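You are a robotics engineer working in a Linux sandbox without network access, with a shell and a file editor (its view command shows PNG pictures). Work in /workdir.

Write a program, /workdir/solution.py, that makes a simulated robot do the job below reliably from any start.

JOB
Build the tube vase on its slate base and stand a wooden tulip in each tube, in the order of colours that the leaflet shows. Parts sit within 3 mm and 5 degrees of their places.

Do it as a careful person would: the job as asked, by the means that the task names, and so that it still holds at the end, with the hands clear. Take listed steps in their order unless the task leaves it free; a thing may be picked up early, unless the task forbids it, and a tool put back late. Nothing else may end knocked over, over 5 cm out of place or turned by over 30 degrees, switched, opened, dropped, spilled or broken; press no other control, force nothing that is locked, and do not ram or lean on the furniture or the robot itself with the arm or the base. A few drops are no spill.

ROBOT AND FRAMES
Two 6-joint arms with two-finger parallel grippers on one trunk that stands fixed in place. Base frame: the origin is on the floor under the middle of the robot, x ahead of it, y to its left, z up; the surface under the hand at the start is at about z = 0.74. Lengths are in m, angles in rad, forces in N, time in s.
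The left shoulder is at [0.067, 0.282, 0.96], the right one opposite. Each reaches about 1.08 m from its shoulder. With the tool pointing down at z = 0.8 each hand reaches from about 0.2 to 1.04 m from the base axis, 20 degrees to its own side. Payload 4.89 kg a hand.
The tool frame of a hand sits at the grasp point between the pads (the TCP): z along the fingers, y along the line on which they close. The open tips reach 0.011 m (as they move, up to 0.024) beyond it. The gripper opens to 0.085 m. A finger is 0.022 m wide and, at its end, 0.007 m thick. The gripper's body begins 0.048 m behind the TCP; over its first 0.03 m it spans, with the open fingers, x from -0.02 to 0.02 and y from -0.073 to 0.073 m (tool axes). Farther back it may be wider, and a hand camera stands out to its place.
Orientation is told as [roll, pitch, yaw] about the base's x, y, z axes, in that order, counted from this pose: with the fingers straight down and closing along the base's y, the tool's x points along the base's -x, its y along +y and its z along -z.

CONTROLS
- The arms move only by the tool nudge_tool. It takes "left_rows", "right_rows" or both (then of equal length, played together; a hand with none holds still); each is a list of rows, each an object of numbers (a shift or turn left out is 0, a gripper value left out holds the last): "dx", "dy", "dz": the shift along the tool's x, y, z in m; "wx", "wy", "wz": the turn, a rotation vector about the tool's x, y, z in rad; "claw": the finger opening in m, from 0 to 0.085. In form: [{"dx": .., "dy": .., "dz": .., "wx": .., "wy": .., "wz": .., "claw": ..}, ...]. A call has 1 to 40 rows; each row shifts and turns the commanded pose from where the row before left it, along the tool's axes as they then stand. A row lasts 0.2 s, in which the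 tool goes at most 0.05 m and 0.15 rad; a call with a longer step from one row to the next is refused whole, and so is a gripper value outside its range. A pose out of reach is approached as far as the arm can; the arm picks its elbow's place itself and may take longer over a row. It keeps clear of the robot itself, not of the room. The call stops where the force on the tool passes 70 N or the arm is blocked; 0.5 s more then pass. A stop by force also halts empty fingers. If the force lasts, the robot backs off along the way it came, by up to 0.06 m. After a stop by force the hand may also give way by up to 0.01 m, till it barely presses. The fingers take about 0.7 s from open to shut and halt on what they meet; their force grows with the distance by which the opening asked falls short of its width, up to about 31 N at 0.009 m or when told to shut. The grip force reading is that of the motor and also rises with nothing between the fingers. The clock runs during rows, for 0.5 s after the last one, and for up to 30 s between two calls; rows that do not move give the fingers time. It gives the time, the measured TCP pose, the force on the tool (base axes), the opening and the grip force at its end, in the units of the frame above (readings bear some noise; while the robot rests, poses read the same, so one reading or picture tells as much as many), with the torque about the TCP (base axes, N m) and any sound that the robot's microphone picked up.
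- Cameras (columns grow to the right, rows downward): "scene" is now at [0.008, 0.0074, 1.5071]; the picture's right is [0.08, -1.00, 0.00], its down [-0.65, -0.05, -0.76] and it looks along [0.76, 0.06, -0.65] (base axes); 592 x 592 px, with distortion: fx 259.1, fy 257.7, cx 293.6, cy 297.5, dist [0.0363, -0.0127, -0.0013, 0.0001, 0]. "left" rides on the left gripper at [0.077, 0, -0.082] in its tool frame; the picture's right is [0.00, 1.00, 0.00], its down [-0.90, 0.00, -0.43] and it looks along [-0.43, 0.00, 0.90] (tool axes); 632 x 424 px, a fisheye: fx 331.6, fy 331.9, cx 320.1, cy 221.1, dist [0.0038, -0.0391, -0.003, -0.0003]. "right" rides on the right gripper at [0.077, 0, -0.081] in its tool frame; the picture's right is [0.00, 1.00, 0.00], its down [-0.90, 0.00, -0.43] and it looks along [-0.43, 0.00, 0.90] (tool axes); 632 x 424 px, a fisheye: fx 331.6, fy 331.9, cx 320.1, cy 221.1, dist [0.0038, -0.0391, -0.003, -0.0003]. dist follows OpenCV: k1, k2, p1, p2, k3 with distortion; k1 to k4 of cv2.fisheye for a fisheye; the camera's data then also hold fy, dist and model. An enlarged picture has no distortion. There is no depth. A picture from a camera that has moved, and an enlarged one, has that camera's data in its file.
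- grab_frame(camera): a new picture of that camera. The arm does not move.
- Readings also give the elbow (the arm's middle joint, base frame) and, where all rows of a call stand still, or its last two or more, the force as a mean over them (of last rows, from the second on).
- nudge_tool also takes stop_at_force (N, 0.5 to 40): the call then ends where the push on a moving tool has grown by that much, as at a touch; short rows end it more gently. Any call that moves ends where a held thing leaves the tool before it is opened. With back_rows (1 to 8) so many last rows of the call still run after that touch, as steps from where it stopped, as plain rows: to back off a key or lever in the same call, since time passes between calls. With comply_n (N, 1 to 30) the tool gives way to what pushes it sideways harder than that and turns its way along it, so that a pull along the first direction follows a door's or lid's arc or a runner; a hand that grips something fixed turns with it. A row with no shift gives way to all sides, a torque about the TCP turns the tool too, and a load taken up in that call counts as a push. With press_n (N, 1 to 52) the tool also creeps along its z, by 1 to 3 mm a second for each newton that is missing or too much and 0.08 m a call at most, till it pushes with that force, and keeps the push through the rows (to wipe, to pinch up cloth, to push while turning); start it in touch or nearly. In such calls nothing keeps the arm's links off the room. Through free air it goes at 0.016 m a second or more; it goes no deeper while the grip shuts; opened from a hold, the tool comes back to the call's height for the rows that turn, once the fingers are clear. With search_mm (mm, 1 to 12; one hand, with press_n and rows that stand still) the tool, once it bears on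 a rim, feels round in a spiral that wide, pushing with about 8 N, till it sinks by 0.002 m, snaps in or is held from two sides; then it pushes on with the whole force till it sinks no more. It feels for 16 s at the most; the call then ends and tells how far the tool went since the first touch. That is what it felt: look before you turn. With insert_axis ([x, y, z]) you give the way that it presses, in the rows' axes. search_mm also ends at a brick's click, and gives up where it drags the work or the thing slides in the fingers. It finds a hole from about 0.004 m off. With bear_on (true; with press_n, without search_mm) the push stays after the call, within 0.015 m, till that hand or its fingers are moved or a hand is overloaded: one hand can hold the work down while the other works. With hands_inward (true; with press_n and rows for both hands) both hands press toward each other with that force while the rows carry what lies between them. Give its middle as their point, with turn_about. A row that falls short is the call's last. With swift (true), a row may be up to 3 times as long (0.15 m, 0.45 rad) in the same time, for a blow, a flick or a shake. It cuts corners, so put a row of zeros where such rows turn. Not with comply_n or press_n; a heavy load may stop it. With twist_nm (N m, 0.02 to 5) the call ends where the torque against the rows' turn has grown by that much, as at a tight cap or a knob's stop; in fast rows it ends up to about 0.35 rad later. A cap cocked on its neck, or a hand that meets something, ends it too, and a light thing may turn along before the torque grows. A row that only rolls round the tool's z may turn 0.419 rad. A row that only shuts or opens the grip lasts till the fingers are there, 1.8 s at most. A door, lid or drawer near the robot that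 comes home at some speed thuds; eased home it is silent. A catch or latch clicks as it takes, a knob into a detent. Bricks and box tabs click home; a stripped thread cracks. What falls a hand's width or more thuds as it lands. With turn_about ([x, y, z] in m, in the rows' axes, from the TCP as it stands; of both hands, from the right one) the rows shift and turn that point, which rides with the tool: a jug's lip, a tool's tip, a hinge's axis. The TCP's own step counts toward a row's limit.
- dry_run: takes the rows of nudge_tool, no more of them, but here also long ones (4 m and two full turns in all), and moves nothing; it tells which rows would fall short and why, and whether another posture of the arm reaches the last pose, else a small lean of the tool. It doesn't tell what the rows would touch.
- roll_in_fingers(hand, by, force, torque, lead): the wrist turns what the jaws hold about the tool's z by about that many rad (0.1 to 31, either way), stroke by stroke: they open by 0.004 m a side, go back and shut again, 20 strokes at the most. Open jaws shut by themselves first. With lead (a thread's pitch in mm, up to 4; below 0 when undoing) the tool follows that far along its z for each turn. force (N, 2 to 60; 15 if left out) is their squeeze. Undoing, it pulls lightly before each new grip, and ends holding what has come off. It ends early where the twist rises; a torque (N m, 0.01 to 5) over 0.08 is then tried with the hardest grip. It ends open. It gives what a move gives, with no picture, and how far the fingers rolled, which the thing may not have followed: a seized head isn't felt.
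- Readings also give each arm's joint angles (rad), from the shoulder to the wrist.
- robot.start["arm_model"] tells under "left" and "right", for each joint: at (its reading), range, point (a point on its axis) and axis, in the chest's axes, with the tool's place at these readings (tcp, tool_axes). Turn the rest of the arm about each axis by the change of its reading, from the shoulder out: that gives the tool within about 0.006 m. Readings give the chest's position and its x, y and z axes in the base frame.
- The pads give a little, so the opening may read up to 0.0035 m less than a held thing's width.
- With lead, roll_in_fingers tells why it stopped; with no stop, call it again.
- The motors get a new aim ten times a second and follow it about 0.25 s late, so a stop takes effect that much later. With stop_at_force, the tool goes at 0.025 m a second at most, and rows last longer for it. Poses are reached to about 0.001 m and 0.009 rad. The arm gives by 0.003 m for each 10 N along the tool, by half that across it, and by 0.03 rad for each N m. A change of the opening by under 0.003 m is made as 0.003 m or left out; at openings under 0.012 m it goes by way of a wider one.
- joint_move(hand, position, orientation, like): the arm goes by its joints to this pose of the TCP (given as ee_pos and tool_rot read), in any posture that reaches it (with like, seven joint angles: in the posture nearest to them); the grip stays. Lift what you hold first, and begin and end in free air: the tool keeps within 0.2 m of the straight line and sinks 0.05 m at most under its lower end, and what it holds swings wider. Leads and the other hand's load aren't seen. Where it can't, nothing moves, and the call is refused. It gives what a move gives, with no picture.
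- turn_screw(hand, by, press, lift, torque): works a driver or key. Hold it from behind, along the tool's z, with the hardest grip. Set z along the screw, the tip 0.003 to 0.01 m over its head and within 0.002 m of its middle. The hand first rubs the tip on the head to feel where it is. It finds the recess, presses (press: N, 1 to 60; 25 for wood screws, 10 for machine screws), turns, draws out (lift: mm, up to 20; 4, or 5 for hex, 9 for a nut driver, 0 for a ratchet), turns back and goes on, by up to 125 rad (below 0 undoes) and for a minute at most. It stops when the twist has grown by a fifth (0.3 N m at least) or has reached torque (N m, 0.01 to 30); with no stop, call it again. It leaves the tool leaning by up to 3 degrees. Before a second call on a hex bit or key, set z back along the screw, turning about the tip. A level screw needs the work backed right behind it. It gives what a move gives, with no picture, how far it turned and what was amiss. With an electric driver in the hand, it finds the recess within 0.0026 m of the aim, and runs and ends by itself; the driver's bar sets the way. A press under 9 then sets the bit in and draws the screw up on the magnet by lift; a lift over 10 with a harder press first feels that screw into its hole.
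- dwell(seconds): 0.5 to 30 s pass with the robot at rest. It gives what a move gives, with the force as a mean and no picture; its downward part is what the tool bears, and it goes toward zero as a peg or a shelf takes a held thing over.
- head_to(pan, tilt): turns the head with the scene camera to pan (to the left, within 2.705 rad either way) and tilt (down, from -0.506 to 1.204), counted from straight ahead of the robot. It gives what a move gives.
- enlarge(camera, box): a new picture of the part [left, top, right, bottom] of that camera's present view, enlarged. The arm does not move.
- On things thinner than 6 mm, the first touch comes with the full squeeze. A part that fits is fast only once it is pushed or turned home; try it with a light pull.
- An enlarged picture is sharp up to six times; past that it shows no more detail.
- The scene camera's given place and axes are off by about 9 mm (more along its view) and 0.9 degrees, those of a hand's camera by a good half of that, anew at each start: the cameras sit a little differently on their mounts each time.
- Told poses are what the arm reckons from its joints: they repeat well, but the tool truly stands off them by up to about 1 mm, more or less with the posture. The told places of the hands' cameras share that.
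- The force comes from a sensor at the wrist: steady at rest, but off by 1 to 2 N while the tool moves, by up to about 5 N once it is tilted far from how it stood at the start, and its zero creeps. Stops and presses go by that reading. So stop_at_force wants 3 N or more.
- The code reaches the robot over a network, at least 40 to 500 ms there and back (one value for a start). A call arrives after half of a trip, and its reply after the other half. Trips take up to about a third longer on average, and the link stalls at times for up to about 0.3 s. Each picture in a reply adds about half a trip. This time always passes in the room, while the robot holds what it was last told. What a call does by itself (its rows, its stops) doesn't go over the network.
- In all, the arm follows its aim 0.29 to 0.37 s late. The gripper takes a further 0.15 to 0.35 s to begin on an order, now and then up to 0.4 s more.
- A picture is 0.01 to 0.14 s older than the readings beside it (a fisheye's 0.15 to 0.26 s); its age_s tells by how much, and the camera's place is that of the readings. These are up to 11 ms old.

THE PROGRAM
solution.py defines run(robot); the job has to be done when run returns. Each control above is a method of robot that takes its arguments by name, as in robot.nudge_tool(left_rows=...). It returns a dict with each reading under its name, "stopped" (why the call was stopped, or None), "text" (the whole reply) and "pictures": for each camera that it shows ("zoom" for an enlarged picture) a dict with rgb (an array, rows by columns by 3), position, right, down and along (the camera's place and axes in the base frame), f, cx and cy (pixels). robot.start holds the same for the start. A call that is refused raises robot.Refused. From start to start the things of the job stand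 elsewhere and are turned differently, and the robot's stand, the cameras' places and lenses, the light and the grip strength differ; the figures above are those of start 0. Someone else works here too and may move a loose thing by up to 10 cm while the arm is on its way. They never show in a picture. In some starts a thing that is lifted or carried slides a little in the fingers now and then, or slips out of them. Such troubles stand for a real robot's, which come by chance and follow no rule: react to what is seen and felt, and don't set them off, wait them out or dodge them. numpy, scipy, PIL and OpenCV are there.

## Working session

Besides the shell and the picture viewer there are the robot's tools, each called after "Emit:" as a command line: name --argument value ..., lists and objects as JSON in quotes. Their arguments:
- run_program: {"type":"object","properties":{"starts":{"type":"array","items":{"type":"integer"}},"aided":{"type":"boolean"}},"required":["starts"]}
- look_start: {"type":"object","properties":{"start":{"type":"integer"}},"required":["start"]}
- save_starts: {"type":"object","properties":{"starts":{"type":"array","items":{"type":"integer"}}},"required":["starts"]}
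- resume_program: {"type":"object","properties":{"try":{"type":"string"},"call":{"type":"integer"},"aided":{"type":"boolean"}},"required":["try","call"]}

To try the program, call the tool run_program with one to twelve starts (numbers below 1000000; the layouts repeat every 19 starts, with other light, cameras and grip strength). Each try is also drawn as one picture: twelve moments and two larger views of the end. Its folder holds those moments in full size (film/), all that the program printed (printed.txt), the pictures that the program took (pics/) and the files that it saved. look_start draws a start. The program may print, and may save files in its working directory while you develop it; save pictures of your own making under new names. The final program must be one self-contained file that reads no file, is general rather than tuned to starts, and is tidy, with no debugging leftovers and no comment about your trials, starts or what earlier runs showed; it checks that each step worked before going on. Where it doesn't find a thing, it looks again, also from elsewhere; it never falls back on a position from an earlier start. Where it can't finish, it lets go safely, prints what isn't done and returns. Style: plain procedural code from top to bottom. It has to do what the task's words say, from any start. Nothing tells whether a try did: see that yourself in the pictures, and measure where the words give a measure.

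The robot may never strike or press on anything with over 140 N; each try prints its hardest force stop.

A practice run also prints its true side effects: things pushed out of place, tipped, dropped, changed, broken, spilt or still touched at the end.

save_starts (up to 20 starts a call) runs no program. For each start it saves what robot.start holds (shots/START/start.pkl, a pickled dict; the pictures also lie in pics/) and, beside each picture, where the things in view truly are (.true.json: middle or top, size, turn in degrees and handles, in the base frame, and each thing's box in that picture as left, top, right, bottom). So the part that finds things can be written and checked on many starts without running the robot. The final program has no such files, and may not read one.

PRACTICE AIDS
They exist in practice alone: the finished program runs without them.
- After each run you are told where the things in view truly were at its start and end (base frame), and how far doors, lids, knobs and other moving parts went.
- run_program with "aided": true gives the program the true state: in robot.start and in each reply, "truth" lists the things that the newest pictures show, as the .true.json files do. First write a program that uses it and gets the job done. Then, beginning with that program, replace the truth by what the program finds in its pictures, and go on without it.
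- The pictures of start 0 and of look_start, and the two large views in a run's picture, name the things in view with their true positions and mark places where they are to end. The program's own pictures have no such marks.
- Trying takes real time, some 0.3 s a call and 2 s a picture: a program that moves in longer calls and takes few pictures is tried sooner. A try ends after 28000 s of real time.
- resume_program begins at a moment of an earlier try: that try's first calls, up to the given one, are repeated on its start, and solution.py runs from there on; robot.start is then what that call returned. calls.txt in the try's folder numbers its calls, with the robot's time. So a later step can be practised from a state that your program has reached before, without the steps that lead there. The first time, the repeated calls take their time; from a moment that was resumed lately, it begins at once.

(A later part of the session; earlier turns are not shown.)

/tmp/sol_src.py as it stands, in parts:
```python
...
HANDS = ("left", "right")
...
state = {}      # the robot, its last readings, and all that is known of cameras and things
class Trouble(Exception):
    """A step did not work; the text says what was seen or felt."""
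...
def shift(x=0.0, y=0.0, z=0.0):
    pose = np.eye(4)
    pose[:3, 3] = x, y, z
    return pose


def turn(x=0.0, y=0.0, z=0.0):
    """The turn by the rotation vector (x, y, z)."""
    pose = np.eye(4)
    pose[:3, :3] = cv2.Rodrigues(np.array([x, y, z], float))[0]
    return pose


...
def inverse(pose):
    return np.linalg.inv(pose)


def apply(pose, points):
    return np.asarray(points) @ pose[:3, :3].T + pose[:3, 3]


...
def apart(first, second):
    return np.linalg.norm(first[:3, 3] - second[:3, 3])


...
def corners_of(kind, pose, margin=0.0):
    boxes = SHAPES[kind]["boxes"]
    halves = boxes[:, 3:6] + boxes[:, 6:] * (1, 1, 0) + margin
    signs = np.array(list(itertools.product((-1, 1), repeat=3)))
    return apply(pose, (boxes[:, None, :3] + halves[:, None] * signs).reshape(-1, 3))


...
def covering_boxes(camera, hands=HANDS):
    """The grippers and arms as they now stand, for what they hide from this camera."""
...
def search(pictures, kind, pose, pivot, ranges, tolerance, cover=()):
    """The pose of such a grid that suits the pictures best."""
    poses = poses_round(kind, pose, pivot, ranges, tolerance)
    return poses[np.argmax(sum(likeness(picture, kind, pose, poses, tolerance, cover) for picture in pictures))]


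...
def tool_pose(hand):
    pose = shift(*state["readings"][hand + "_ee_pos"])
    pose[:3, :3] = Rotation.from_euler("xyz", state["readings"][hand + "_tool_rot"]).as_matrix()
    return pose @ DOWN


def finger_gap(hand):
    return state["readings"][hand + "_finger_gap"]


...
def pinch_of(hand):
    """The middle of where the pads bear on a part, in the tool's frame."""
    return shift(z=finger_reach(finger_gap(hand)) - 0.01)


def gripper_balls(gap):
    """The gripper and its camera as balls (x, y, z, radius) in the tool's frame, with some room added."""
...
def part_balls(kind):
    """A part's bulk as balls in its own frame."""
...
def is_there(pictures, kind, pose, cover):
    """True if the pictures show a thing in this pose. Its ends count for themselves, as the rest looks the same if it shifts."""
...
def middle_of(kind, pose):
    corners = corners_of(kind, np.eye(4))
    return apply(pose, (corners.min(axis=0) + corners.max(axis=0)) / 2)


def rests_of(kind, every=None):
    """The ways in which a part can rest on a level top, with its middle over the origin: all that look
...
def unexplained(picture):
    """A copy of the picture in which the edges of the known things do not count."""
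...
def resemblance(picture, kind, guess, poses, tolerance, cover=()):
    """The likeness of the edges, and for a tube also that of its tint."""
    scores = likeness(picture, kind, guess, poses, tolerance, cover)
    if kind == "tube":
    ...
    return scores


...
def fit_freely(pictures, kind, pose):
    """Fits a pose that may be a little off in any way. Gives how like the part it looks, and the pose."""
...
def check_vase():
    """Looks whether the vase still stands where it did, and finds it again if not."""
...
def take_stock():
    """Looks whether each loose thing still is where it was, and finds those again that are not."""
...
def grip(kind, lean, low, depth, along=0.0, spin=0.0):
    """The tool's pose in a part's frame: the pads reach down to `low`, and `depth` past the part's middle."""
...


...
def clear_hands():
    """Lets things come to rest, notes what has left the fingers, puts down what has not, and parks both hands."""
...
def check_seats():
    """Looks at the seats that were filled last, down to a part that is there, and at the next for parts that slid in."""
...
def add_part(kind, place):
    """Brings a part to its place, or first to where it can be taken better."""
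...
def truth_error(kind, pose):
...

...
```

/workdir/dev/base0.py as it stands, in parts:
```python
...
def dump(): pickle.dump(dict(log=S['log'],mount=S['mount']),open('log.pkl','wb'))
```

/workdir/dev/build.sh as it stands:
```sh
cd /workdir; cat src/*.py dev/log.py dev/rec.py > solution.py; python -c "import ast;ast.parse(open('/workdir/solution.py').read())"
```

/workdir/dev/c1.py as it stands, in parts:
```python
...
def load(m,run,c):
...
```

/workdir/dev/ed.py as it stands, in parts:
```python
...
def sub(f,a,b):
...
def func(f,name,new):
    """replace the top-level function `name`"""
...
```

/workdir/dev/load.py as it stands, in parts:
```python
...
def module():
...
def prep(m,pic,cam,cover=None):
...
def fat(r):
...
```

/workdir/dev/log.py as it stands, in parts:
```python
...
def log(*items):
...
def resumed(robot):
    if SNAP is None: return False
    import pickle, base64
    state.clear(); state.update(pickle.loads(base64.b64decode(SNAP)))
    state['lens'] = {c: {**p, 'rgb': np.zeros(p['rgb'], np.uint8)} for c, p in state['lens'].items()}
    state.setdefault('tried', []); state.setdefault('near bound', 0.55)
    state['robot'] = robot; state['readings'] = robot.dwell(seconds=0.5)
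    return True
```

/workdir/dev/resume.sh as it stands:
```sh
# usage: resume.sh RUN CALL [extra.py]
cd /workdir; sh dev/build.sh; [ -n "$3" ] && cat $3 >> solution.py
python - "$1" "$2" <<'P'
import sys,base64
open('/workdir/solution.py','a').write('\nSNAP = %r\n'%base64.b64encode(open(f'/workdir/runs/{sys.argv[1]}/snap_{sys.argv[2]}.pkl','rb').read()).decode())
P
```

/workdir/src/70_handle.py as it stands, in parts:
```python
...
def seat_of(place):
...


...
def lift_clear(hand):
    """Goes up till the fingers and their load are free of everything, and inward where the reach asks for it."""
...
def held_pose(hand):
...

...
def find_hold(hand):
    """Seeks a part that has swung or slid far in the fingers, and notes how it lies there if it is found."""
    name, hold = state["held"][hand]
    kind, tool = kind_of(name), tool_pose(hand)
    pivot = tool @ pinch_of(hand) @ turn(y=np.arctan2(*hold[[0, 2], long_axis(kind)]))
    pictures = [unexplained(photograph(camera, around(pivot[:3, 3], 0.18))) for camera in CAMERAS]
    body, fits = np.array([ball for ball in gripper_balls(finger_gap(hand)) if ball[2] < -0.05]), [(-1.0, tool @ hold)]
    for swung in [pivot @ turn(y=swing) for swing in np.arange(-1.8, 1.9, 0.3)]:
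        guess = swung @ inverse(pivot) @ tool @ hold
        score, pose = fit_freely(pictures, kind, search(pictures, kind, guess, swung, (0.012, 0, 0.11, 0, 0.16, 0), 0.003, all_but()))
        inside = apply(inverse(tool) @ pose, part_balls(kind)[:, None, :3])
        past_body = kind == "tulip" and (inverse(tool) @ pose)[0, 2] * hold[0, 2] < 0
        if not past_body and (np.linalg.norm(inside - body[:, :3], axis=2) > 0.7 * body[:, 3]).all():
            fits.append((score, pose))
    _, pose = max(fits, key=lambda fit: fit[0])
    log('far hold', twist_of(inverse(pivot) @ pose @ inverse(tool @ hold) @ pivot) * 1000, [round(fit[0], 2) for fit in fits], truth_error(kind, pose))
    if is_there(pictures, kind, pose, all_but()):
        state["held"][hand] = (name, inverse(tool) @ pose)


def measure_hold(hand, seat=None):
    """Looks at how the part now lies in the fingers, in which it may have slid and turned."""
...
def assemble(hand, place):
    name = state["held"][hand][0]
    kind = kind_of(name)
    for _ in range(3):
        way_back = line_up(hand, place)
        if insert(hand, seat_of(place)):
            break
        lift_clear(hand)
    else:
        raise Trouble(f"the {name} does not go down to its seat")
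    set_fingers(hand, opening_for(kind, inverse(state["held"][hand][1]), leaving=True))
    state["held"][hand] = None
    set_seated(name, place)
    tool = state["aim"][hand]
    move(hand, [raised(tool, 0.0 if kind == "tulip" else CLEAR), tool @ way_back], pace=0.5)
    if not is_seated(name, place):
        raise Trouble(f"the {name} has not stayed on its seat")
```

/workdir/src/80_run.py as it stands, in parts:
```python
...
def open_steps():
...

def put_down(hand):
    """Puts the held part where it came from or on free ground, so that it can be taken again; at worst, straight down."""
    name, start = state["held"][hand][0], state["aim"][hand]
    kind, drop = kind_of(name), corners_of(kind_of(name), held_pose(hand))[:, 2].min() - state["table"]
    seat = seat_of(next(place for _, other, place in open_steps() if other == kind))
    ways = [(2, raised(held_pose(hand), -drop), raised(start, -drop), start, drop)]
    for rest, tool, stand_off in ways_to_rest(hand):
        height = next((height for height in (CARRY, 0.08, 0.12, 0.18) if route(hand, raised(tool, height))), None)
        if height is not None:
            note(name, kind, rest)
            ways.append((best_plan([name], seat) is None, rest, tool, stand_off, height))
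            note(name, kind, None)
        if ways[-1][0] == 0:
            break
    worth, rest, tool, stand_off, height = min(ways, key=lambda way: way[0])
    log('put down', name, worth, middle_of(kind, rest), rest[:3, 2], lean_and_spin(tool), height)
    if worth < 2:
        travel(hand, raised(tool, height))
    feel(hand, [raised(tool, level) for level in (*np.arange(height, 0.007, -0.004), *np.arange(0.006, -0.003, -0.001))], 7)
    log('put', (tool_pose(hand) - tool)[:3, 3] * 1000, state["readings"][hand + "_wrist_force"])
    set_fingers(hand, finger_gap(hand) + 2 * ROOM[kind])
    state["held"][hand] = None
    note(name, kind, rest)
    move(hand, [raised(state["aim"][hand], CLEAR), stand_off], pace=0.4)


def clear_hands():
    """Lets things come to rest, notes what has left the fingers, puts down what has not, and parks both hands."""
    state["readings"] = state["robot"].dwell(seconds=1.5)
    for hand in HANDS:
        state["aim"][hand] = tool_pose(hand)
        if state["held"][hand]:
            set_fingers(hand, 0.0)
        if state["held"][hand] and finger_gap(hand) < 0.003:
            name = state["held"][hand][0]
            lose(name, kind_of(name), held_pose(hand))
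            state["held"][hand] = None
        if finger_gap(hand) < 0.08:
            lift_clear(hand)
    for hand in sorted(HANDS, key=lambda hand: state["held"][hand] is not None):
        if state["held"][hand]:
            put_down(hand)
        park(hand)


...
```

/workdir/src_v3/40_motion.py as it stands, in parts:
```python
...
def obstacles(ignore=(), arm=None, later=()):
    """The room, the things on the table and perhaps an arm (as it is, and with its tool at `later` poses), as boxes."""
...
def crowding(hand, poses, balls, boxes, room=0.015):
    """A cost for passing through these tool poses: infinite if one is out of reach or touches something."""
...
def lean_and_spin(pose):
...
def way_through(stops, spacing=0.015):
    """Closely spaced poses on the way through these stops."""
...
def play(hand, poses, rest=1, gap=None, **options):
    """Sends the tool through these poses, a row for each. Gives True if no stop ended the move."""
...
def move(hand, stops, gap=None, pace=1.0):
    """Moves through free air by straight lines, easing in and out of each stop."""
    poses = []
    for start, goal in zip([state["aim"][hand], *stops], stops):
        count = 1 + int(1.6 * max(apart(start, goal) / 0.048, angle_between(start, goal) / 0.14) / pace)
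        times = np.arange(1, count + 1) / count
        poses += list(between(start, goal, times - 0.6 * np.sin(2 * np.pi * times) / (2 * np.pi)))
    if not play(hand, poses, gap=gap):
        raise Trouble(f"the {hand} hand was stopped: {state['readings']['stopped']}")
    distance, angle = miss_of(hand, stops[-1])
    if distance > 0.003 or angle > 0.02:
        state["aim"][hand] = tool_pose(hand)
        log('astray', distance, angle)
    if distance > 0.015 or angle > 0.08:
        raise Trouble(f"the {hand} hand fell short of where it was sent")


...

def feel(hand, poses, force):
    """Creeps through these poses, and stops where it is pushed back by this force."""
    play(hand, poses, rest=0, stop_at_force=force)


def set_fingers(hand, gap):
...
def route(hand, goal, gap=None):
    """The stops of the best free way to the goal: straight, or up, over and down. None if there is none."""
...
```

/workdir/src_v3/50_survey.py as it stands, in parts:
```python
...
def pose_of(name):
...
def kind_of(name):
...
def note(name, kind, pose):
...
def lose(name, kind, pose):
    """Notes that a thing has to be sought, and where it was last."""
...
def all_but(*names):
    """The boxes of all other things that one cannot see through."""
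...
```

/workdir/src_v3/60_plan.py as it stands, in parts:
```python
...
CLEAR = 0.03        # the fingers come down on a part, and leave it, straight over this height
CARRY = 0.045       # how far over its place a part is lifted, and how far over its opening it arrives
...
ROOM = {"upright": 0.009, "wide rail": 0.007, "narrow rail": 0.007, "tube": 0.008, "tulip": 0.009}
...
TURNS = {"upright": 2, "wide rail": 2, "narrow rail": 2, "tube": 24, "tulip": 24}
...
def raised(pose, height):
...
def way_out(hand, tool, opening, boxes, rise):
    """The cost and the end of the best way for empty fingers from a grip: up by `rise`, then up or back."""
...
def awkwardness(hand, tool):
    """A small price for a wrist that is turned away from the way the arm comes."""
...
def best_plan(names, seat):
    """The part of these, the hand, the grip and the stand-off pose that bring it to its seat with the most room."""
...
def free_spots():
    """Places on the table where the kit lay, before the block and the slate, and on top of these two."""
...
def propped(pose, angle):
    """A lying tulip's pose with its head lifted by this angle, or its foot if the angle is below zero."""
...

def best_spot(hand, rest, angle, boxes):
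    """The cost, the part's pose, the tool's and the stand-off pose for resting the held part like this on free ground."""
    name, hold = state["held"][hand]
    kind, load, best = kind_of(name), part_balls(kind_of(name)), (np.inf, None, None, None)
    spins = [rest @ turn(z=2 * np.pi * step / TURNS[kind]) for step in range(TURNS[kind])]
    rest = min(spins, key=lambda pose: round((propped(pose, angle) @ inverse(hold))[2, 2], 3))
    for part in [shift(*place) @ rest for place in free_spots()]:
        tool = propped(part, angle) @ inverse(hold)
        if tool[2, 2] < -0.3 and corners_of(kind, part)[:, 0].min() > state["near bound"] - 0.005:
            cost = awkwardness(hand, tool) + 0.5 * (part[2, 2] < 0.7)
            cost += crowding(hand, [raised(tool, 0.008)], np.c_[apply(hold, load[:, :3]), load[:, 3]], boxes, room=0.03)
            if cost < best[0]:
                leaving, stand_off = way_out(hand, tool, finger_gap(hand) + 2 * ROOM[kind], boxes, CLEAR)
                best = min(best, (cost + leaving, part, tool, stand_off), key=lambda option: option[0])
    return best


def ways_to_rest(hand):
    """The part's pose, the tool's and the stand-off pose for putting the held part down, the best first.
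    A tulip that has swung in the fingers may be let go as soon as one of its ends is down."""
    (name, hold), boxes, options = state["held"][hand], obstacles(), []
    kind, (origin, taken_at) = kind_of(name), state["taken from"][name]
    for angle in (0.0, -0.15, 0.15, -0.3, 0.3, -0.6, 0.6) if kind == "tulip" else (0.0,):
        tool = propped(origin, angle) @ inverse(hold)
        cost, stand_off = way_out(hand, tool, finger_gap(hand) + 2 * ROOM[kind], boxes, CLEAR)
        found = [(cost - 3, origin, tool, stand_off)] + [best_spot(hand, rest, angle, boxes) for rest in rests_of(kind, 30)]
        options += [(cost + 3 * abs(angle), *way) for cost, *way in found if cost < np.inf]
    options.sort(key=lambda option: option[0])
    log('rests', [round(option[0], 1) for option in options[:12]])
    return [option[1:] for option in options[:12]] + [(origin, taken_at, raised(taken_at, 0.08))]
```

View /workdir/v/a.png

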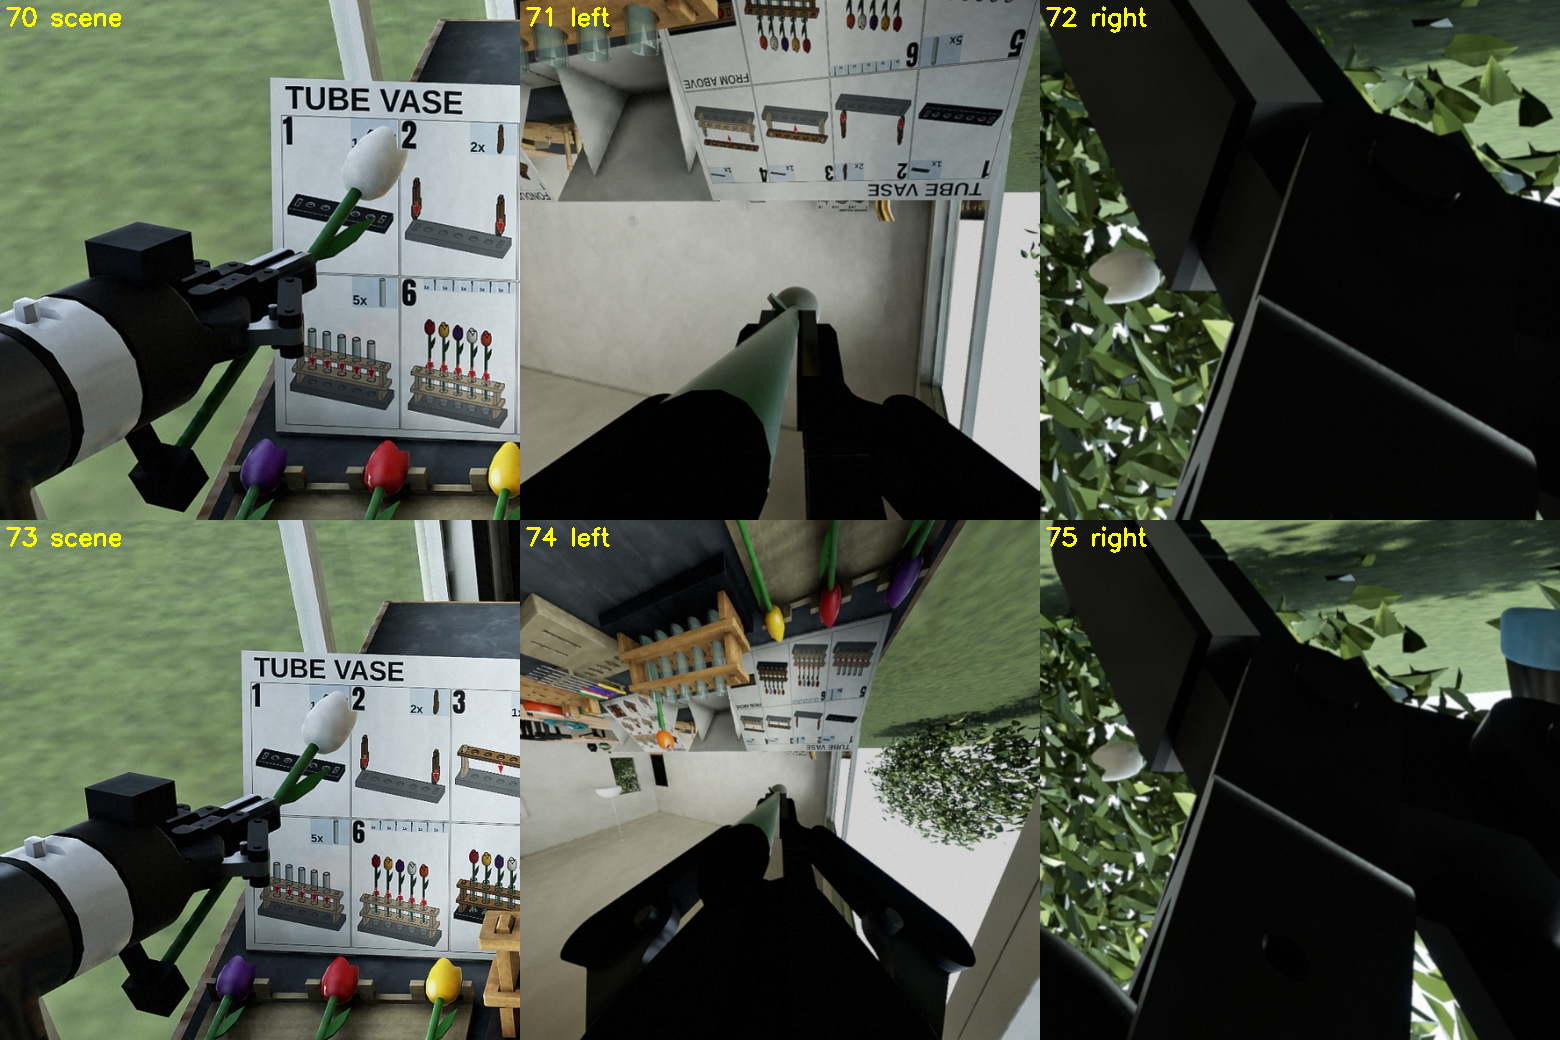

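```bash
cd /workdir; cat dev/h1.py | head -40; grep -l "far hold" runs/*/log.txt; grep -h "far hold" runs/*/log.txt | cut -c1-230; sed -n 1,142p src/50_survey.py | grep -n "def \|state\[" | head -60
```

```text
# large changes of the hold, per run
import sys,re,glob,numpy as np
for d in sorted(x for r in sys.argv[1:] for x in glob.glob('/workdir/runs/%s*'%r)):
    out=[]; n=0
    try: L=open(d+'/log.txt').read().split('\n')
    except: continue
    for l in L:
        k=re.match(r'#(\d+) (hold|far hold) ([a-z0-9 ]*?) ?\[([^\]]*)\]',l)
        if k:
            v=np.array(k[4].split(),float); n+=1
            if np.linalg.norm(v[:3])>5.2 or abs(v[4])>40: out.append('%s %s(%.0f,%.0f,%.0fmrad)'%(k[1],(k[3] or 'far')[:7],v[0],v[2],v[4]))
        if 'left the tool' in l and 'TROUBLE' in l: out.append(l.split()[0]+' OUT')
    g=[float(l.split()[3]) for l in L if re.match(r'#\d+ gap',l)]
    print(d.split('/')[-1],'grip %.0f'%(np.median(g) if g else 0),n,' '.join(out))
runs/019_start0/log.txt
runs/020_start0/log.txt
runs/021_start0/log.txt
runs/022_start101/log.txt
runs/022_start102/log.txt
runs/023_start107/log.txt
runs/023_start114/log.txt
runs/028_start107/log.txt
runs/029_start107/log.txt
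runs/033_start107/log.txt
#767 far hold [46.7 0.7761 23.27 -5.214 1364 4.063] [0.14 0.11 0.07 0.08 0.07 0.05 0.06 0.05 0.05 0.1 0.19 0.08 0.07] E(1.1 1.6 0.1 tilt 77)
#6 far hold [69.46 2.354 40.85 -7.636 1254 5.008] [0.24 0.14 0.09 0.01 0.05 0.01 0 0.05 0.04 0.23 0.24 0.11 0.06] E(8.5 1.8 0.4 tilt 72)
#6 far hold [-3.812 1.755 11.86 -10.96 -1963 -16.11] [0.23 0.13 0.1 0.02 0.03 0.01 0.05 0.06 0.04 0.12 0.23 0.01 0.06] E(-47.1 10.2 -20.4 tilt 72)
#567 far hold [33.49 0.1874 6.358 6.951 1588 -7.443] [-1 -0.02 0.02 0.04 0.03 0.02 -0.03 0.36] E(-0.4 -0.8 -1.5 tilt 92)
#445 far hold [6.611 0.5129 -1.159 6.542 588.2 -2.002] [-1 0.07 0.07 0.07 0.1 0.1 0.09 0.08 0.15 0.34 0.16 0.09 0.07 0.06] E(2.0 -0.2 -0.2 tilt 35)
#593 far hold [15.44 0.7236 -6.079 7.986 1123 -5.124] [-1 0.1 0.11 0.08 0.04 0.03 0.04 0.03 0.11 0.18 0.35 0.06] E(3.5 -0.1 0.1 tilt 65)
#562 far hold [7.106 -0.4495 5.734 3.835 288.5 -0.9475] [-1 0.05 0.11 0.09 0.28 0.31 0.15 0.04 0.03 0.06] E(-0.6 1.0 -1.4 tilt 105)
#636 far hold [0.193 0.1133 -4.705 -6.17 34.42 0.1323] [-1 -0.03 0.04 0.02 0.16 0.06 0.04 0.02 -0] E(0.1 0.9 0.1 tilt 2)
#700 far hold [0.1364 0.8251 0.6435 -7.681 14.66 -0.1338] [-1 0.02 0.1 0.17 0.06 0.03 0.02 0.02 -0.04] E(0.2 0.8 0.1 tilt 0)
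#762 far hold [0.7953 0.2652 -3.872 -8.543 -2.09 0.0295] [-1 -0.02 0.02 0.08 0.16 -0.03 0.04 0.07 0.05] E(0.2 1.0 -0.7 tilt 1)
#809 far hold [6.775 0.5954 19.59 -8.094 69.35 0.6072] [-1 0.03 0.08 0.08 0.05 0.12 0.19 0.17 0.02 0.03 0.04 0.05] E(-0.8 1.5 -3.0 tilt 109)
#887 far hold [0.7407 0.2315 0.8893 -2.854 -8.158 0.09] [-1 -0 0.05 0.17 0.04 0.01 0.01 0.04 -0.01] E(-0.4 1.2 2.0 tilt 0)
#966 far hold [7.556 -0.3165 -3.353 -0.2015 -117.4 0.0657] [-1 0.03 0.03 0.09 0.09 0.04 0.02 0.03 0.01 0.02] E(7.1 -3.4 1.9 tilt 0)
#1045 far hold [-0.9324 -0.948 -3.905 3.914 -25.3 -0.4111] [-1 -0.03 0.01 0 0.1 0.16 0.04 0.03 -0.03] E(-1.7 0.7 0.7 tilt 1)
#1124 far hold [-1.83 -1.886 -2.905 -27.56 -4.134 0.1322] [-1 0.02 -0 0.01 0.1 0.15 0.08 0.02 0.02 0.01 0.01] E(-1.3 -0.8 1.9 tilt 0)
#1171 far hold [-3.677 -0.8048 -2.461 -5.637 32.44 0.0226] [-1 0.02 0.02 0.08 0.12 0.31 0.16 0.09 0.04 -0.02 0.05 0.03] E(1.0 0.6 1.8 tilt 90)
#1236 far hold [-0.4254 -0.5413 -4.073 8.642 -27.88 -0.0864] [-1 0.01 0.01 0.14 0.16 0 0.04 0.02 -0.1 -0] E(-0.9 0.3 0.8 tilt 1)
#69 far hold [-2.254 -2.781 -3.539 29.77 -546 8.06] [-1 0.08 0.11 0.08 0.06 0.04 0.03 0.05 0.02] E(-0.8 4.1 -13.1 tilt 90)
#22 far hold [0.8464 -0.1823 9.449 -59.57 -142.1 -4.51] [-1 0.06 0.05 0.11 0.11 0.09 0.1 0.03 0.07] E(7.8 3.5 -5.4 tilt 90)
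#75 far hold [-76.75 -2.312 64.28 5.806 -1028 3.332] [-1 0.08 0.04 0.05 0.03 -0.01 -0.02 0.01] E(-65.0 20.4 70.2 tilt 75)
#316 far hold [-0.4733 -0.6489 -1.466 9.915 316.6 -1.362] [-1 0.06 0.07 0.06 0.07 0.08 0.27 0.12 -0.02 0.03 0.03] E(-0.1 -0.2 -0.2 tilt 107)
8:def pose_of(name):
9:    return state["things"][name]["pose"]
12:def kind_of(name):
13:    return state["things"][name]["kind"]
16:def note(name, kind, pose):
17:    state["things"][name] = {"kind": kind, "pose": pose}
20:def lose(name, kind, pose):
23:    state["last seen"][name] = pose
26:def boxes_of(names):
31:def all_but(*names):
33:    return boxes_of(name for name, thing in state["things"].items()
37:def begin(robot):
44:    state["aim"] = {hand: tool_pose(hand) for hand in HANDS}
45:    state["mount"] = {hand: inverse(tool_pose(hand)) @ told_pose(start["pictures"][hand]) for hand in HANDS}
46:    state["shoulder"] = {hand: np.add(start["chest position"], start["arm_model"][hand]["point"][0]) for hand in HANDS}
48:    state["left bound"] = max(state["shoulder"]["left"][1] + 0.13, (arm[:, 1] + arm[:, 3]).max() + 0.01)
51:def turn_head(pan, tilt):
52:    state["robot"].head_to(pan=pan, tilt=tilt)
53:    state["lens"]["scene"] = state["robot"].grab_frame(camera="scene")["pictures"]["scene"]
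56:def fit_alone(picture, kind, guess, cover):
65:def find_flat_parts():
69:        place = np.array([0.75, aside - 0.05, state["table"]])
75:        while missing := [kind for kind in FLAT if kind not in state["things"]]:
88:def sightings_in(picture, rough):
106:def calibrate(sightings):
108:    cameras = list(state["correction"])
110:    def unpack(values):
115:    def misfits(values):
122:    values = np.concatenate([twist_of(state["correction"][camera]) for camera in cameras] + [[state["table"]]]
126:    state["correction"], poses = unpack(values)
127:    state["table"] = values[18]
133:def calibration_views(hand):
```

```bash
cd /workdir/dev; sed -n 37,54p ../src/50_survey.py; cat > y2.py <<'E'
import sys,pickle,base64,numpy as np,cv2
from load import *
m=module()
def setup(run,call,snaprun=None,snapcall=None):
    rec=pickle.load(open(f'/workdir/runs/{run}/rec.pkl','rb'))
    import glob
    n=max(int(f.split('_')[-1][:-4]) for f in glob.glob(f'/workdir/runs/{run}/snap_*.pkl') if int(f.split('_')[-1][:-4])<=call)
    m.state.clear(); m.state.update(pickle.load(open(f'/workdir/runs/{run}/snap_{n}.pkl','rb')))
    pics=[]
    for i,(name,kw,r) in enumerate(rec[:call+1]):
        if 'left_ee_pos' in r: m.state['readings']=r
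        if r.get('truth'): m.state['truth']=r['truth']
        if i>call-3: pics.append(prep(m,fat(r)['pictures']['zoom'],kw['camera'],m.covering_boxes(kw['camera'])))
    return pics
if __name__=='__main__':
    pics=setup('033_start107',75); hand='left'; kind='tulip'
    m.note('tulip 3','tulip',None)
    hold=m.inverse(m.grip('tulip',1.35,m.LEAF_FOOT-0.025,0.009))
    tool=m.tool_pose(hand); print(hold.round(3))
    pics=[m.unexplained(p) for p in pics]
    pivot = tool @ m.pinch_of(hand) @ m.turn(y=np.arctan2(*hold[[0, 2], 2]))
    body=np.array([ball for ball in m.gripper_balls(m.finger_gap(hand)) if ball[2] < -0.05])
    for swing in np.arange(-1.8,1.9,0.3):
        swung=pivot@m.turn(y=swing)
        guess = swung @ m.inverse(pivot) @ tool @ hold
        score,pose=m.fit_freely(pics, kind, m.search(pics, kind, guess, swung, (0.012, 0, 0.11, 0, 0.16, 0), 0.003, m.all_but()))
        inside = m.apply(m.inverse(tool) @ pose, m.part_balls(kind)[:, None, :3])
        print(round(swing,1),round(score,2),[round(m.resemblance(p,kind,pose,pose[None],0.001,m.all_but())[0],2) for p in pics],m.truth_error(kind,pose),(np.linalg.norm(inside - body[:, :3], axis=2)/body[:,3]).min().round(2),(m.inverse(tool)@pose)[:3,2].round(2),(m.inverse(tool)@pose)[:3,3].round(3),m.is_there(pics,kind,pose,m.all_but()))
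E
OMP_NUM_THREADS=1 python y2.py
```

```text
def begin(robot):
    start = robot.start
    state.clear()
    state.update({"robot": robot, "readings": start, "table": 0.74, "things": {}, "keep over": 0.16, "far bound": 0.0,
                  "held": {hand: None for hand in HANDS}, "backdrop": [], "places": {}, "last seen": {},
                  "taken from": {}, "tried": [], "colours": {}, "lens": dict(start["pictures"]),
                  "correction": {camera: np.eye(4) for camera in CAMERAS}})
    state["aim"] = {hand: tool_pose(hand) for hand in HANDS}
    state["mount"] = {hand: inverse(tool_pose(hand)) @ told_pose(start["pictures"][hand]) for hand in HANDS}
    state["shoulder"] = {hand: np.add(start["chest position"], start["arm_model"][hand]["point"][0]) for hand in HANDS}
    arm = arm_balls("left", tool_pose("left")[None])[0][0]
    state["left bound"] = max(state["shoulder"]["left"][1] + 0.13, (arm[:, 1] + arm[:, 3]).max() + 0.01)


def turn_head(pan, tilt):
    state["robot"].head_to(pan=pan, tilt=tilt)
    state["lens"]["scene"] = state["robot"].grab_frame(camera="scene")["pictures"]["scene"]

[[-0.219 -0.    -0.976  0.13 ]
 [ 0.     1.     0.     0.   ]
 [ 0.976  0.    -0.219  0.045]
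 [ 0.     0.     0.     1.   ]]
#50    there tulip -0.06227 [0.08 0.17 -0.02 0.48] [102 74 23 110]
-1.8 0.09 [np.float32(0.04), np.float32(0.16), np.float32(0.07)] E(5.2 -0.9 3.4 tilt 75) 0.99 [ 0.5   0.02 -0.87] [-0.058 -0.003  0.13 ] False
#50    there tulip -0.16 [0.08 0.07 0 0] [43 30 0 36]
-1.5 0.03 [np.float32(-0.07), np.float32(0.14), np.float64(0.0)] E(-50.2 17.8 21.1 tilt 75) 0.44 [ 0.26 -0.05 -0.96] [-0.031  0.006  0.081] False
#50    there tulip 0.1917 [0.13 0.11 0.33 0.35] [47 6 11 32]
-1.2 0.09 [np.float32(0.22), np.float32(0.05), np.float64(0.0)] E(-72.7 25.0 44.0 tilt 75) 0.41 [-0.11 -0.01 -0.99] [-0.     0.001  0.056] True
#50    there tulip -0.04164 [-0.04 0.03 -0 0.33] [31 74 60 67]
-0.9 -0.01 [np.float32(-0.03), np.float64(0.0), np.float64(0.0)] E(-66.9 26.1 74.2 tilt 75) 1.14 [-0.31 -0.04 -0.95] [-0.006  0.007  0.047] False
#50    there tulip -0.0741 [0.02 -0.01 0.01 0.54] [65 83 60 71]
-0.6 0.01 [np.float32(0.01), np.float32(0.01), np.float64(0.0)] E(-38.2 12.2 96.7 tilt 75) 1.98 [-0.57  0.04 -0.82] [-0.003 -0.008  0.056] False
#50    there tulip -0.04965 [0.12 0.01 0 0.39] [58 84 60 94]
-0.3 0.04 [np.float32(-0.0), np.float32(0.12), np.float64(0.0)] E(-13.2 4.0 110.2 tilt 75) 2.54 [-0.8  -0.03 -0.6 ] [0.005 0.001 0.05 ] False
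#50    there tulip -0.04814 [0.11 0.01 0 0.5] [30 81 40 81]
0.0 0.03 [np.float32(0.03), np.float32(0.04), np.float64(0.0)] E(-5.5 2.7 108.3 tilt 75) 2.14 [-0.99 -0.02 -0.15] [0.028 0.001 0.003] False
#50    there tulip -0.05677 [0.08 0 0 0.27] [23 89 40 64]
0.3 -0.02 [np.float32(-0.03), np.float32(-0.03), np.float64(0.0)] E(14.9 -8.1 99.4 tilt 75) 1.87 [-0.97  0.01  0.23] [ 0.029 -0.007 -0.02 ] False
#50    there tulip -0.02044 [0.13 0.04 0.08 0.17] [32 93 74 115]
0.6 0.01 [np.float32(-0.04), np.float32(0.07), np.float64(0.0)] E(36.5 -13.1 70.0 tilt 75) 1.96 [-0.89 -0.04  0.46] [ 0.041  0.001 -0.021] False
#50    there tulip -0.06149 [0.02 -0 0.02 0.14] [30 74 79 63]
0.9 -0.03 [np.float32(-0.07), np.float32(-0.02), np.float64(0.0)] E(88.7 -22.2 58.9 tilt 75) 2.64 [-0.8  -0.04  0.59] [0.028 0.01  0.017] False
#50    there tulip 0.1231 [0.09 0.28 0.16 0.56] [20 79 110 79]
1.2 0.23 [np.float32(0.25), np.float32(0.23), np.float32(0.2)] E(8.3 -0.2 0.4 tilt 75) 0.65 [-0.49  0.01  0.87] [ 0.067  0.    -0.083] True
#50    there tulip 0.05063 [0.07 0.11 0.21 0.63] [14 68 94 80]
1.5 0.19 [np.float32(0.27), np.float32(0.08), np.float32(0.22)] E(0.1 0.9 4.3 tilt 75) 0.74 [-0.44  0.02  0.9 ] [ 0.059 -0.002 -0.096] True
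#50    there tulip 0.0404 [0 0.15 0.08 0.45] [0 42 113 55]
1.8 0.07 [np.float32(0.15), np.float32(0.07), np.float64(0.0)] E(-15.1 4.7 21.9 tilt 75) 0.06 [-0.09 -0.    1.  ] [ 0.003 -0.001 -0.127] True
```

```bash
cd /workdir; cp -r src src_v4; cd dev; cat > /tmp/e.py <<'E'
from ed import *
# the foot of a tulip may lie against the hand's camera
sub('70_handle.py','''    body, fits = np.array([ball for ball in gripper_balls(finger_gap(hand)) if ball[2] < -0.05]), [(-1.0, tool @ hold)]
''','''    body = np.array([ball for ball in gripper_balls(finger_gap(hand)) if ball[2] < -0.05 and ball[0] < 0.05])
    fits = [(-1.0, tool @ hold)]
''')
sub('40_motion.py','''    """Moves through free air by straight lines, easing in and out of each stop."""
''','''    """Moves through free air by straight lines, easing in and out of each stop. After a knock it only creeps."""
''')
sub('40_motion.py','''    if not play(hand, poses, gap=gap):
        raise Trouble''','''    if not play(hand, poses, gap=gap, **({"stop_at_force": 12} if state["knocked"] else {})):
        state["knocked"] |= any(word in state["readings"]["stopped"] for word in ("force", "block"))
        raise Trouble''')
func('40_motion.py','feel','''
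def feel(hand, poses, force):
    """Creeps through these poses, and stops where it is pushed back by this force. Gives True if it got through."""
    return play(hand, poses, rest=0, stop_at_force=force)
''')
sub('50_survey.py','''"taken from": {}, "tried": [], "colours": {},''','''"taken from": {}, "tried": [], "knocked": False, "colours": {},''')
sub('70_handle.py','''        raise Trouble(f"the {name} has not stayed on its seat")
''','''        raise Trouble(f"the {name} has not stayed on its seat")
    state["knocked"] = False
''')
func('60_plan.py','best_spot','''
def swung_back(hand):
    """How the held tulip would lie in the fingers at the angle at which it was taken."""
    name, hold = state["held"][hand]
    origin, taken_at = state["taken from"][name]
    first, pinch = inverse(taken_at) @ origin, pinch_of(hand)
    return pinch @ turn(y=np.arctan2(first[0, 2], first[2, 2]) - np.arctan2(hold[0, 2], hold[2, 2])) @ inverse(pinch) @ hold


def way_down(hand, rest, angle, boxes, cost):
    """The cost, the part's pose, and the tool's poses at the first touch, at letting go and standing off, for resting
    the held part like this. A tulip that has swung in the fingers comes down at an angle; its lower end then levers it back."""
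    name, hold = state["held"][hand]
    touch = last = propped(rest, angle) @ inverse(hold)
    if angle:
        last = raised(rest @ inverse(swung_back(hand)), 0.003)
        cost += abs(angle) + crowding(hand, way_through([touch, last]), gripper_balls(finger_gap(hand)), boxes)
    leaving, stand_off = way_out(hand, last, finger_gap(hand) + 2 * ROOM[kind_of(name)], boxes, CLEAR)
    return cost + leaving, rest, touch, last, stand_off


def best_spot(hand, rest, angle, boxes):
    """The best way down for resting the held part like this on free ground."""
    name, hold = state["held"][hand]
    kind, load, best = kind_of(name), part_balls(kind_of(name)), (np.inf,)
    spins = [rest @ turn(z=2 * np.pi * step / TURNS[kind]) for step in range(TURNS[kind])]
    rest = min(spins, key=lambda pose: round((propped(pose, angle) @ inverse(hold))[2, 2], 3))
    for part in [shift(*place) @ rest for place in free_spots()]:
        tool = propped(part, angle) @ inverse(hold)
        if tool[2, 2] < -0.3 and corners_of(kind, part)[:, 0].min() > state["near bound"] - 0.005:
            cost = awkwardness(hand, tool) + 0.5 * (part[2, 2] < 0.7)
            cost += crowding(hand, [raised(tool, 0.008)], np.c_[apply(hold, load[:, :3]), load[:, 3]], boxes, room=0.03)
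            if cost < best[0]:
                best = min(best, way_down(hand, part, angle, boxes, cost), key=lambda way: way[0])
    return best
''')
func('60_plan.py','ways_to_rest','''
def ways_to_rest(hand):
    """The ways down for the held part, the best first; where it came from is preferred."""
    name, boxes, ways = state["held"][hand][0], obstacles(), []
    kind, (origin, taken_at) = kind_of(name), state["taken from"][name]
    for angle in (0.0, -0.15, 0.15, -0.3, 0.3, -0.45, 0.45, -0.6, 0.6, -0.75) if kind == "tulip" else (0.0,):
        ways += [way_down(hand, origin, angle, boxes, -3.0)] + [best_spot(hand, rest, angle, boxes) for rest in rests_of(kind, 30)]
    ways = sorted((way for way in ways if way[0] < np.inf), key=lambda way: way[0])
    log('rests', [round(way[0], 1) for way in ways[:12]])
    return [way[1:] for way in ways[:12]] + [(origin, taken_at, taken_at, raised(taken_at, 0.08))]
''')
func('80_run.py','put_down','''
def plan_put_down(hand):
    """The stops on the way to a resting place from which the held part can be taken again, and the way down there.
    At worst, it goes straight down."""
    name, start = state["held"][hand][0], state["aim"][hand]
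    kind, drop = kind_of(name), shift(z=state["table"] - corners_of(kind_of(name), held_pose(hand))[:, 2].min())
    seat = seat_of(next(place for _, other, place in open_steps() if other == kind))
    plans = [(2, [start], drop @ held_pose(hand), drop @ start, drop @ start, start)]
    for rest, touch, last, stand_off in ways_to_rest(hand):
        stops = next(filter(None, (route(hand, raised(touch, height)) for height in (CARRY, 0.08, 0.12, 0.18))), None)
        if stops is not None:
            note(name, kind, rest)
            plans.append((best_plan([name], seat) is None, stops, rest, touch, last, stand_off))
            note(name, kind, None)
        if plans[-1][0] == 0:
            break
    log('put down', name, [(p[0], middle_of(kind, p[2]), p[2][:3, 2], lean_and_spin(p[3]), lean_and_spin(p[4])) for p in [min(plans, key=lambda plan: plan[0])]])
    return min(plans, key=lambda plan: plan[0])[1:]


def still_holds(hand):
    """True if the hand holds a part. One that has left the fingers is noted as lost."""
    if state["held"][hand]:
        name = state["held"][hand][0]
        set_fingers(hand, 0.0)
        if finger_gap(hand) < 0.003:
            lose(name, kind_of(name), held_pose(hand))
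            state["held"][hand] = None
    return state["held"][hand] is not None


def put_down(hand):
    """Puts the held part down. The hand creeps all the way, since the part may hang otherwise than it seems to,
    and looks at it again if it meets something too early."""
    name = state["held"][hand][0]
    for attempt in range(4):
        if attempt and not still_holds(hand):
            raise Trouble(f"the {name} has slipped out of the fingers")
        if attempt:
            lift_clear(hand)
            find_hold(hand)
        stops, rest, touch, last, stand_off = plan_put_down(hand)
        heights = (*np.arange(stops[-1][2, 3] - touch[2, 3], 0.007, -0.004), *np.arange(0.006, -0.003, -0.001))
        if feel(hand, way_through([state["aim"][hand], *stops], 0.005), 10):
            feel(hand, [raised(touch, height) for height in heights], 7)
        log('touch', (tool_pose(hand) - touch)[:3, 3] * 1000, state["readings"][hand + "_wrist_force"])
        if apart(tool_pose(hand), touch) < 0.012:
            if apart(touch, last) > 0.001:
                feel(hand, way_through([state["aim"][hand], last], 0.003), 7)
            break
    log('put', (tool_pose(hand) - last)[:3, 3] * 1000, state["readings"][hand + "_wrist_force"])
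    set_fingers(hand, finger_gap(hand) + 2 * ROOM[kind_of(name)])
    state["held"][hand] = None
    note(name, kind_of(name), rest)
    move(hand, [raised(state["aim"][hand], CLEAR), state["aim"][hand] @ inverse(last) @ stand_off], pace=0.4)
''')
sub('80_run.py','''        if state["held"][hand]:
            set_fingers(hand, 0.0)
        if state["held"][hand] and finger_gap(hand) < 0.003:
            name = state["held"][hand][0]
            lose(name, kind_of(name), held_pose(hand))
            state["held"][hand] = None
        if finger_gap(hand) < 0.08:
            lift_clear(hand)
''','''        if still_holds(hand) or finger_gap(hand) < 0.08:
            lift_clear(hand)
''')
E
PYTHONPATH=. python /tmp/e.py; sed -i "s/state.setdefault('tried', \[\]);/state.setdefault('tried', []); state.setdefault('knocked', False);/" log.py
cat > craft.py <<'E'
# craft.py RUN CALL: a snapshot with the part in the hand, as at that call (numbering of the run's own log)
import sys,re,glob,pickle,numpy as np
from load import *
m=module(); run,call=sys.argv[1],int(sys.argv[2])
d=f'/workdir/runs/{run}'; rec=pickle.load(open(d+'/rec.pkl','rb'))
n=max(k for k in (int(f.split('_')[-1][:-4]) for f in glob.glob(d+'/snap_*.pkl') if 'x' not in f.split('/')[-1]) if k<=call)
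m.state.update(pickle.load(open(f'{d}/snap_{n}.pkl','rb')))
for l in open(d+'/log.txt'):
    k=re.match(r'#(\d+) (plan|gap) (.*)',l)
    if k and n<=int(k[1])<=call:
        if k[2]=='plan' and int(k[1])==n: name,hand=re.search(r'\((.*?) (left|right)\)',k[3]).groups()
        if k[2]=='gap': g=int(k[1])
m.state['readings']=rec[g][2]; tool=m.tool_pose(hand); pose=m.pose_of(name)
m.state['held'][hand]=(name,m.inverse(tool)@pose); m.state['taken from'][name]=(pose,tool); m.note(name,m.kind_of(name),None)
m.state['readings']=[r for _,_,r in rec[:call+1] if 'left_ee_pos' in r][-1]
m.state['aim']={h:m.tool_pose(h) for h in m.HANDS}
pickle.dump({k:v for k,v in m.state.items() if k!='readings'},open(f'{d}/snap_x{call}.pkl','wb')); print(name,hand,g,m.state['held'][hand][1].round(3))
E
python craft.py 033_start107 69; python craft.py 022_start102 587; python craft.py 021_start0 561;  for r in 022_start102:593 021_start0:567 019_start0:767; do grep -B6 -A9 "^#${r#*:} far hold" ../runs/${r%:*}/log.txt | grep -v "there " | cut -c1-200; echo; done
```

```text
tulip 3 left 64 [[ 0.225 -0.008 -0.974  0.129]
 [ 0.002 -1.     0.008 -0.001]
 [-0.974 -0.004 -0.224  0.044]
 [ 0.     0.     0.     1.   ]]
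tulip 5 left 582 [[ 0.345  0.091 -0.934  0.124]
 [ 0.265 -0.964  0.004  0.   ]
 [-0.901 -0.249 -0.356  0.063]
 [ 0.     0.     0.     1.   ]]
tulip 3 right 81 [[-0.013  0.36  -0.933  0.108]
 [ 1.    -0.001 -0.015  0.004]
 [-0.006 -0.933 -0.36   0.058]
 [ 0.     0.     0.     1.   ]]
#582 gap 0.008 29.4 [-0.5 0.3 -0.2]
#586 hold tulip 5 [1.033 -0.8923 1.086 0.022 5.002 2.878] [0.9891 0.8601] E(0.4 0.9 -1.4 tilt 90) E(1.5 0.1 -0.3 tilt 90)
#586 place 0.5092 ([-0.5339 -1.087 0] -0.4582)
#590 hold tulip 5 [9.657 -0.0589 -7.333 -0.0308 217.1 0.0061] [0.0311 0.1582] E(-3.4 2.4 1.1 tilt 65) E(3.5 -1.1 -6.1 tilt 65)
#593 far hold [15.44 0.7236 -6.079 7.986 1123 -5.124] [-1 0.1 0.11 0.08 0.04 0.03 0.04 0.03 0.11 0.18 0.35 0.06] E(3.5 -0.1 0.1 tilt 65)
#593 TROUBLE the tulip 5 does not lie in the fingers as it should
#596 rests [-3 -2.6 -2.6 -2.1 -2.1 -1.2 1.4 1.4 1.5 1.5 1.5 1.6]
#596 plan 1.702 (tulip 5 left) ([0.2538 0.0943 0] 0.1007)
#596 put down tulip 5 False [0.7775 0.4635 0.7687] [0.9958 0.0911 0.0008] ([0.2837 -0.7494 0] -0.006799) 0.045
#598 put [-0.9166 0.0188 -0.1692] [-0.5 4 1.5]
#604 spot slate [-0.2526 -0.7018 -0.1537 0.0134 0.0142 -2.269] E(1.6 -0.1 -0.0 tilt 0)
#607 seated tulip 3 [8.419 -5.196 1.402] 4.04 E(4.7 0.6 0.5 tilt 3)


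#760 place 0.6577 ([-0.2261 -1.337 0] -0.1675)
#761 watch 1.42 [0.7783 -0.1614 1.142] ([0.7833 -0.6216 0] 0.9)
#764   side [0.6411 -0.4997 -0.5688] 0.265
#764 hold tulip 4 [-1.46 -0.233 2.714 0.1458 -12.93 0.0043] [0.092 0.074] E(-34.4 6.8 -31.2 tilt 77) E(-35.8 6.8 -28.5 tilt 77)
#767 far hold [46.7 0.7761 23.27 -5.214 1364 4.063] [0.14 0.11 0.07 0.08 0.07 0.05 0.06 0.05 0.05 0.1 0.19 0.08 0.07] E(1.1 1.6 0.1 tilt 77)
#767 TROUBLE the tulip 4 does not lie in the fingers as it should
#771 rests [inf inf inf inf inf inf inf inf inf inf inf inf]
#771 put down tulip 4 2 [0.8414 0.0415 0.77] [0.9653 -0.1545 0.2103] ([-0.2216 -1.342 0] -0.1667) 0.3722
   #773 t=1198 stopped in row 18 (left hand): force
#773 put [-2.1 1.1 157.9] [1.7 -0.5 1]
   #775 t=1204 heard: thud
#776 astray 0.005272 0.007616
#779 spot slate [3.039 -3.716 0.0052 -0.0008 0.0006 -6.268] E(-22.7 8.3 0.1 tilt 0)
```

```bash
cd /workdir; cat > /tmp/x5.py <<'E'

def tl(tag):
    log(tag, str([(t['centre'], t['tilt']) for t in state['truth'] if t['name']=='wooden tulip']))
_f=feel
def feel(hand,poses,force):
    r=_f(hand,poses,force); tl('  felt %d rows'%len(poses)); return r
def build():
    hand=[h for h in HANDS if state['held'][h]][0]
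    try:
        if not BLIND: measure_hold(hand)
    except Trouble as t: log('TROUBLE', str(t))
    clear_hands(); tl('cleared'); check_vase(); check_seats(); take_stock()
    add_part(*open_steps()[0][1:])
BLIND=False
E
sh dev/resume.sh 033_start107 x69 /tmp/x5.py
```

```text
(no output)
```

Emit:
resume_program --try "033_start107" --call 526 --aided true

```text
start 107: the program ran to its end; ended at 1120 s after 70 calls; force stops 0; side effects: none; picture: runs/034_start107/film.png
truly, at the start (base frame, m): slate base middle [0.805, 0.008, 0.752], turned -93.0 degrees; oak upright middle [0.733, -0.255, 0.822], turned -90.0 degrees; oak upright middle [0.733, -0.335, 0.822], turned -90.0 degrees; wide rail middle [0.577, -0.002, 0.746], turned -95.0 degrees; narrow rail middle [0.684, -0.012, 0.746], turned -78.0 degrees; glass tube middle [0.622, -0.236, 0.809], turned 9.0 degrees; wooden tulip middle [0.75, 0.314, 0.77], turned -90.0 degrees; glass tube middle [0.923, -0.242, 0.809], turned 168.0 degrees; wooden tulip middle [0.75, 0.214, 0.77], turned -90.0 degrees; glass tube middle [0.586, -0.338, 0.809], turned 139.0 degrees; wooden tulip middle [0.751, 0.414, 0.77], turned -90.0 degrees; glass tube middle [0.568, -0.206, 0.809], turned 137.0 degrees; wooden tulip middle [0.75, 0.264, 0.77], turned -90.0 degrees; glass tube middle [0.897, -0.389, 0.809], turned 103.0 degrees; wooden tulip middle [0.75, 0.364, 0.77], turned -90.0 degrees; tube block middle [0.765, -0.315, 0.756], turned -90.0 degrees
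truly, at the end (base frame, m): slate base middle [0.805, 0.008, 0.752], turned -93.0 degrees; oak upright middle [0.798, -0.125, 0.814], turned -93.0 degrees; oak upright middle [0.812, 0.142, 0.814], turned -93.0 degrees; wide rail middle [0.805, 0.009, 0.806], turned -93.0 degrees; narrow rail middle [0.805, 0.009, 0.866], turned -93.0 degrees; glass tube middle [0.805, 0.009, 0.827], turned 82.0 degrees; wooden tulip middle [0.75, 0.314, 0.77], turned -90.0 degrees; glass tube middle [0.807, 0.056, 0.827], turned -150.0 degrees; wooden tulip middle [0.749, 0.214, 0.77], turned -90.0 degrees; glass tube middle [0.8, -0.087, 0.827], turned 120.0 degrees; wooden tulip middle [0.751, 0.414, 0.77], turned -90.0 degrees; glass tube middle [0.803, -0.04, 0.827], turned -151.0 degrees; wooden tulip middle [0.802, -0.036, 0.886], turned -94.0 degrees; glass tube middle [0.81, 0.104, 0.827], turned 159.0 degrees; wooden tulip middle [0.798, -0.084, 0.886], turned -82.0 degrees; tube block middle [0.765, -0.315, 0.756], turned -90.0 degrees
```

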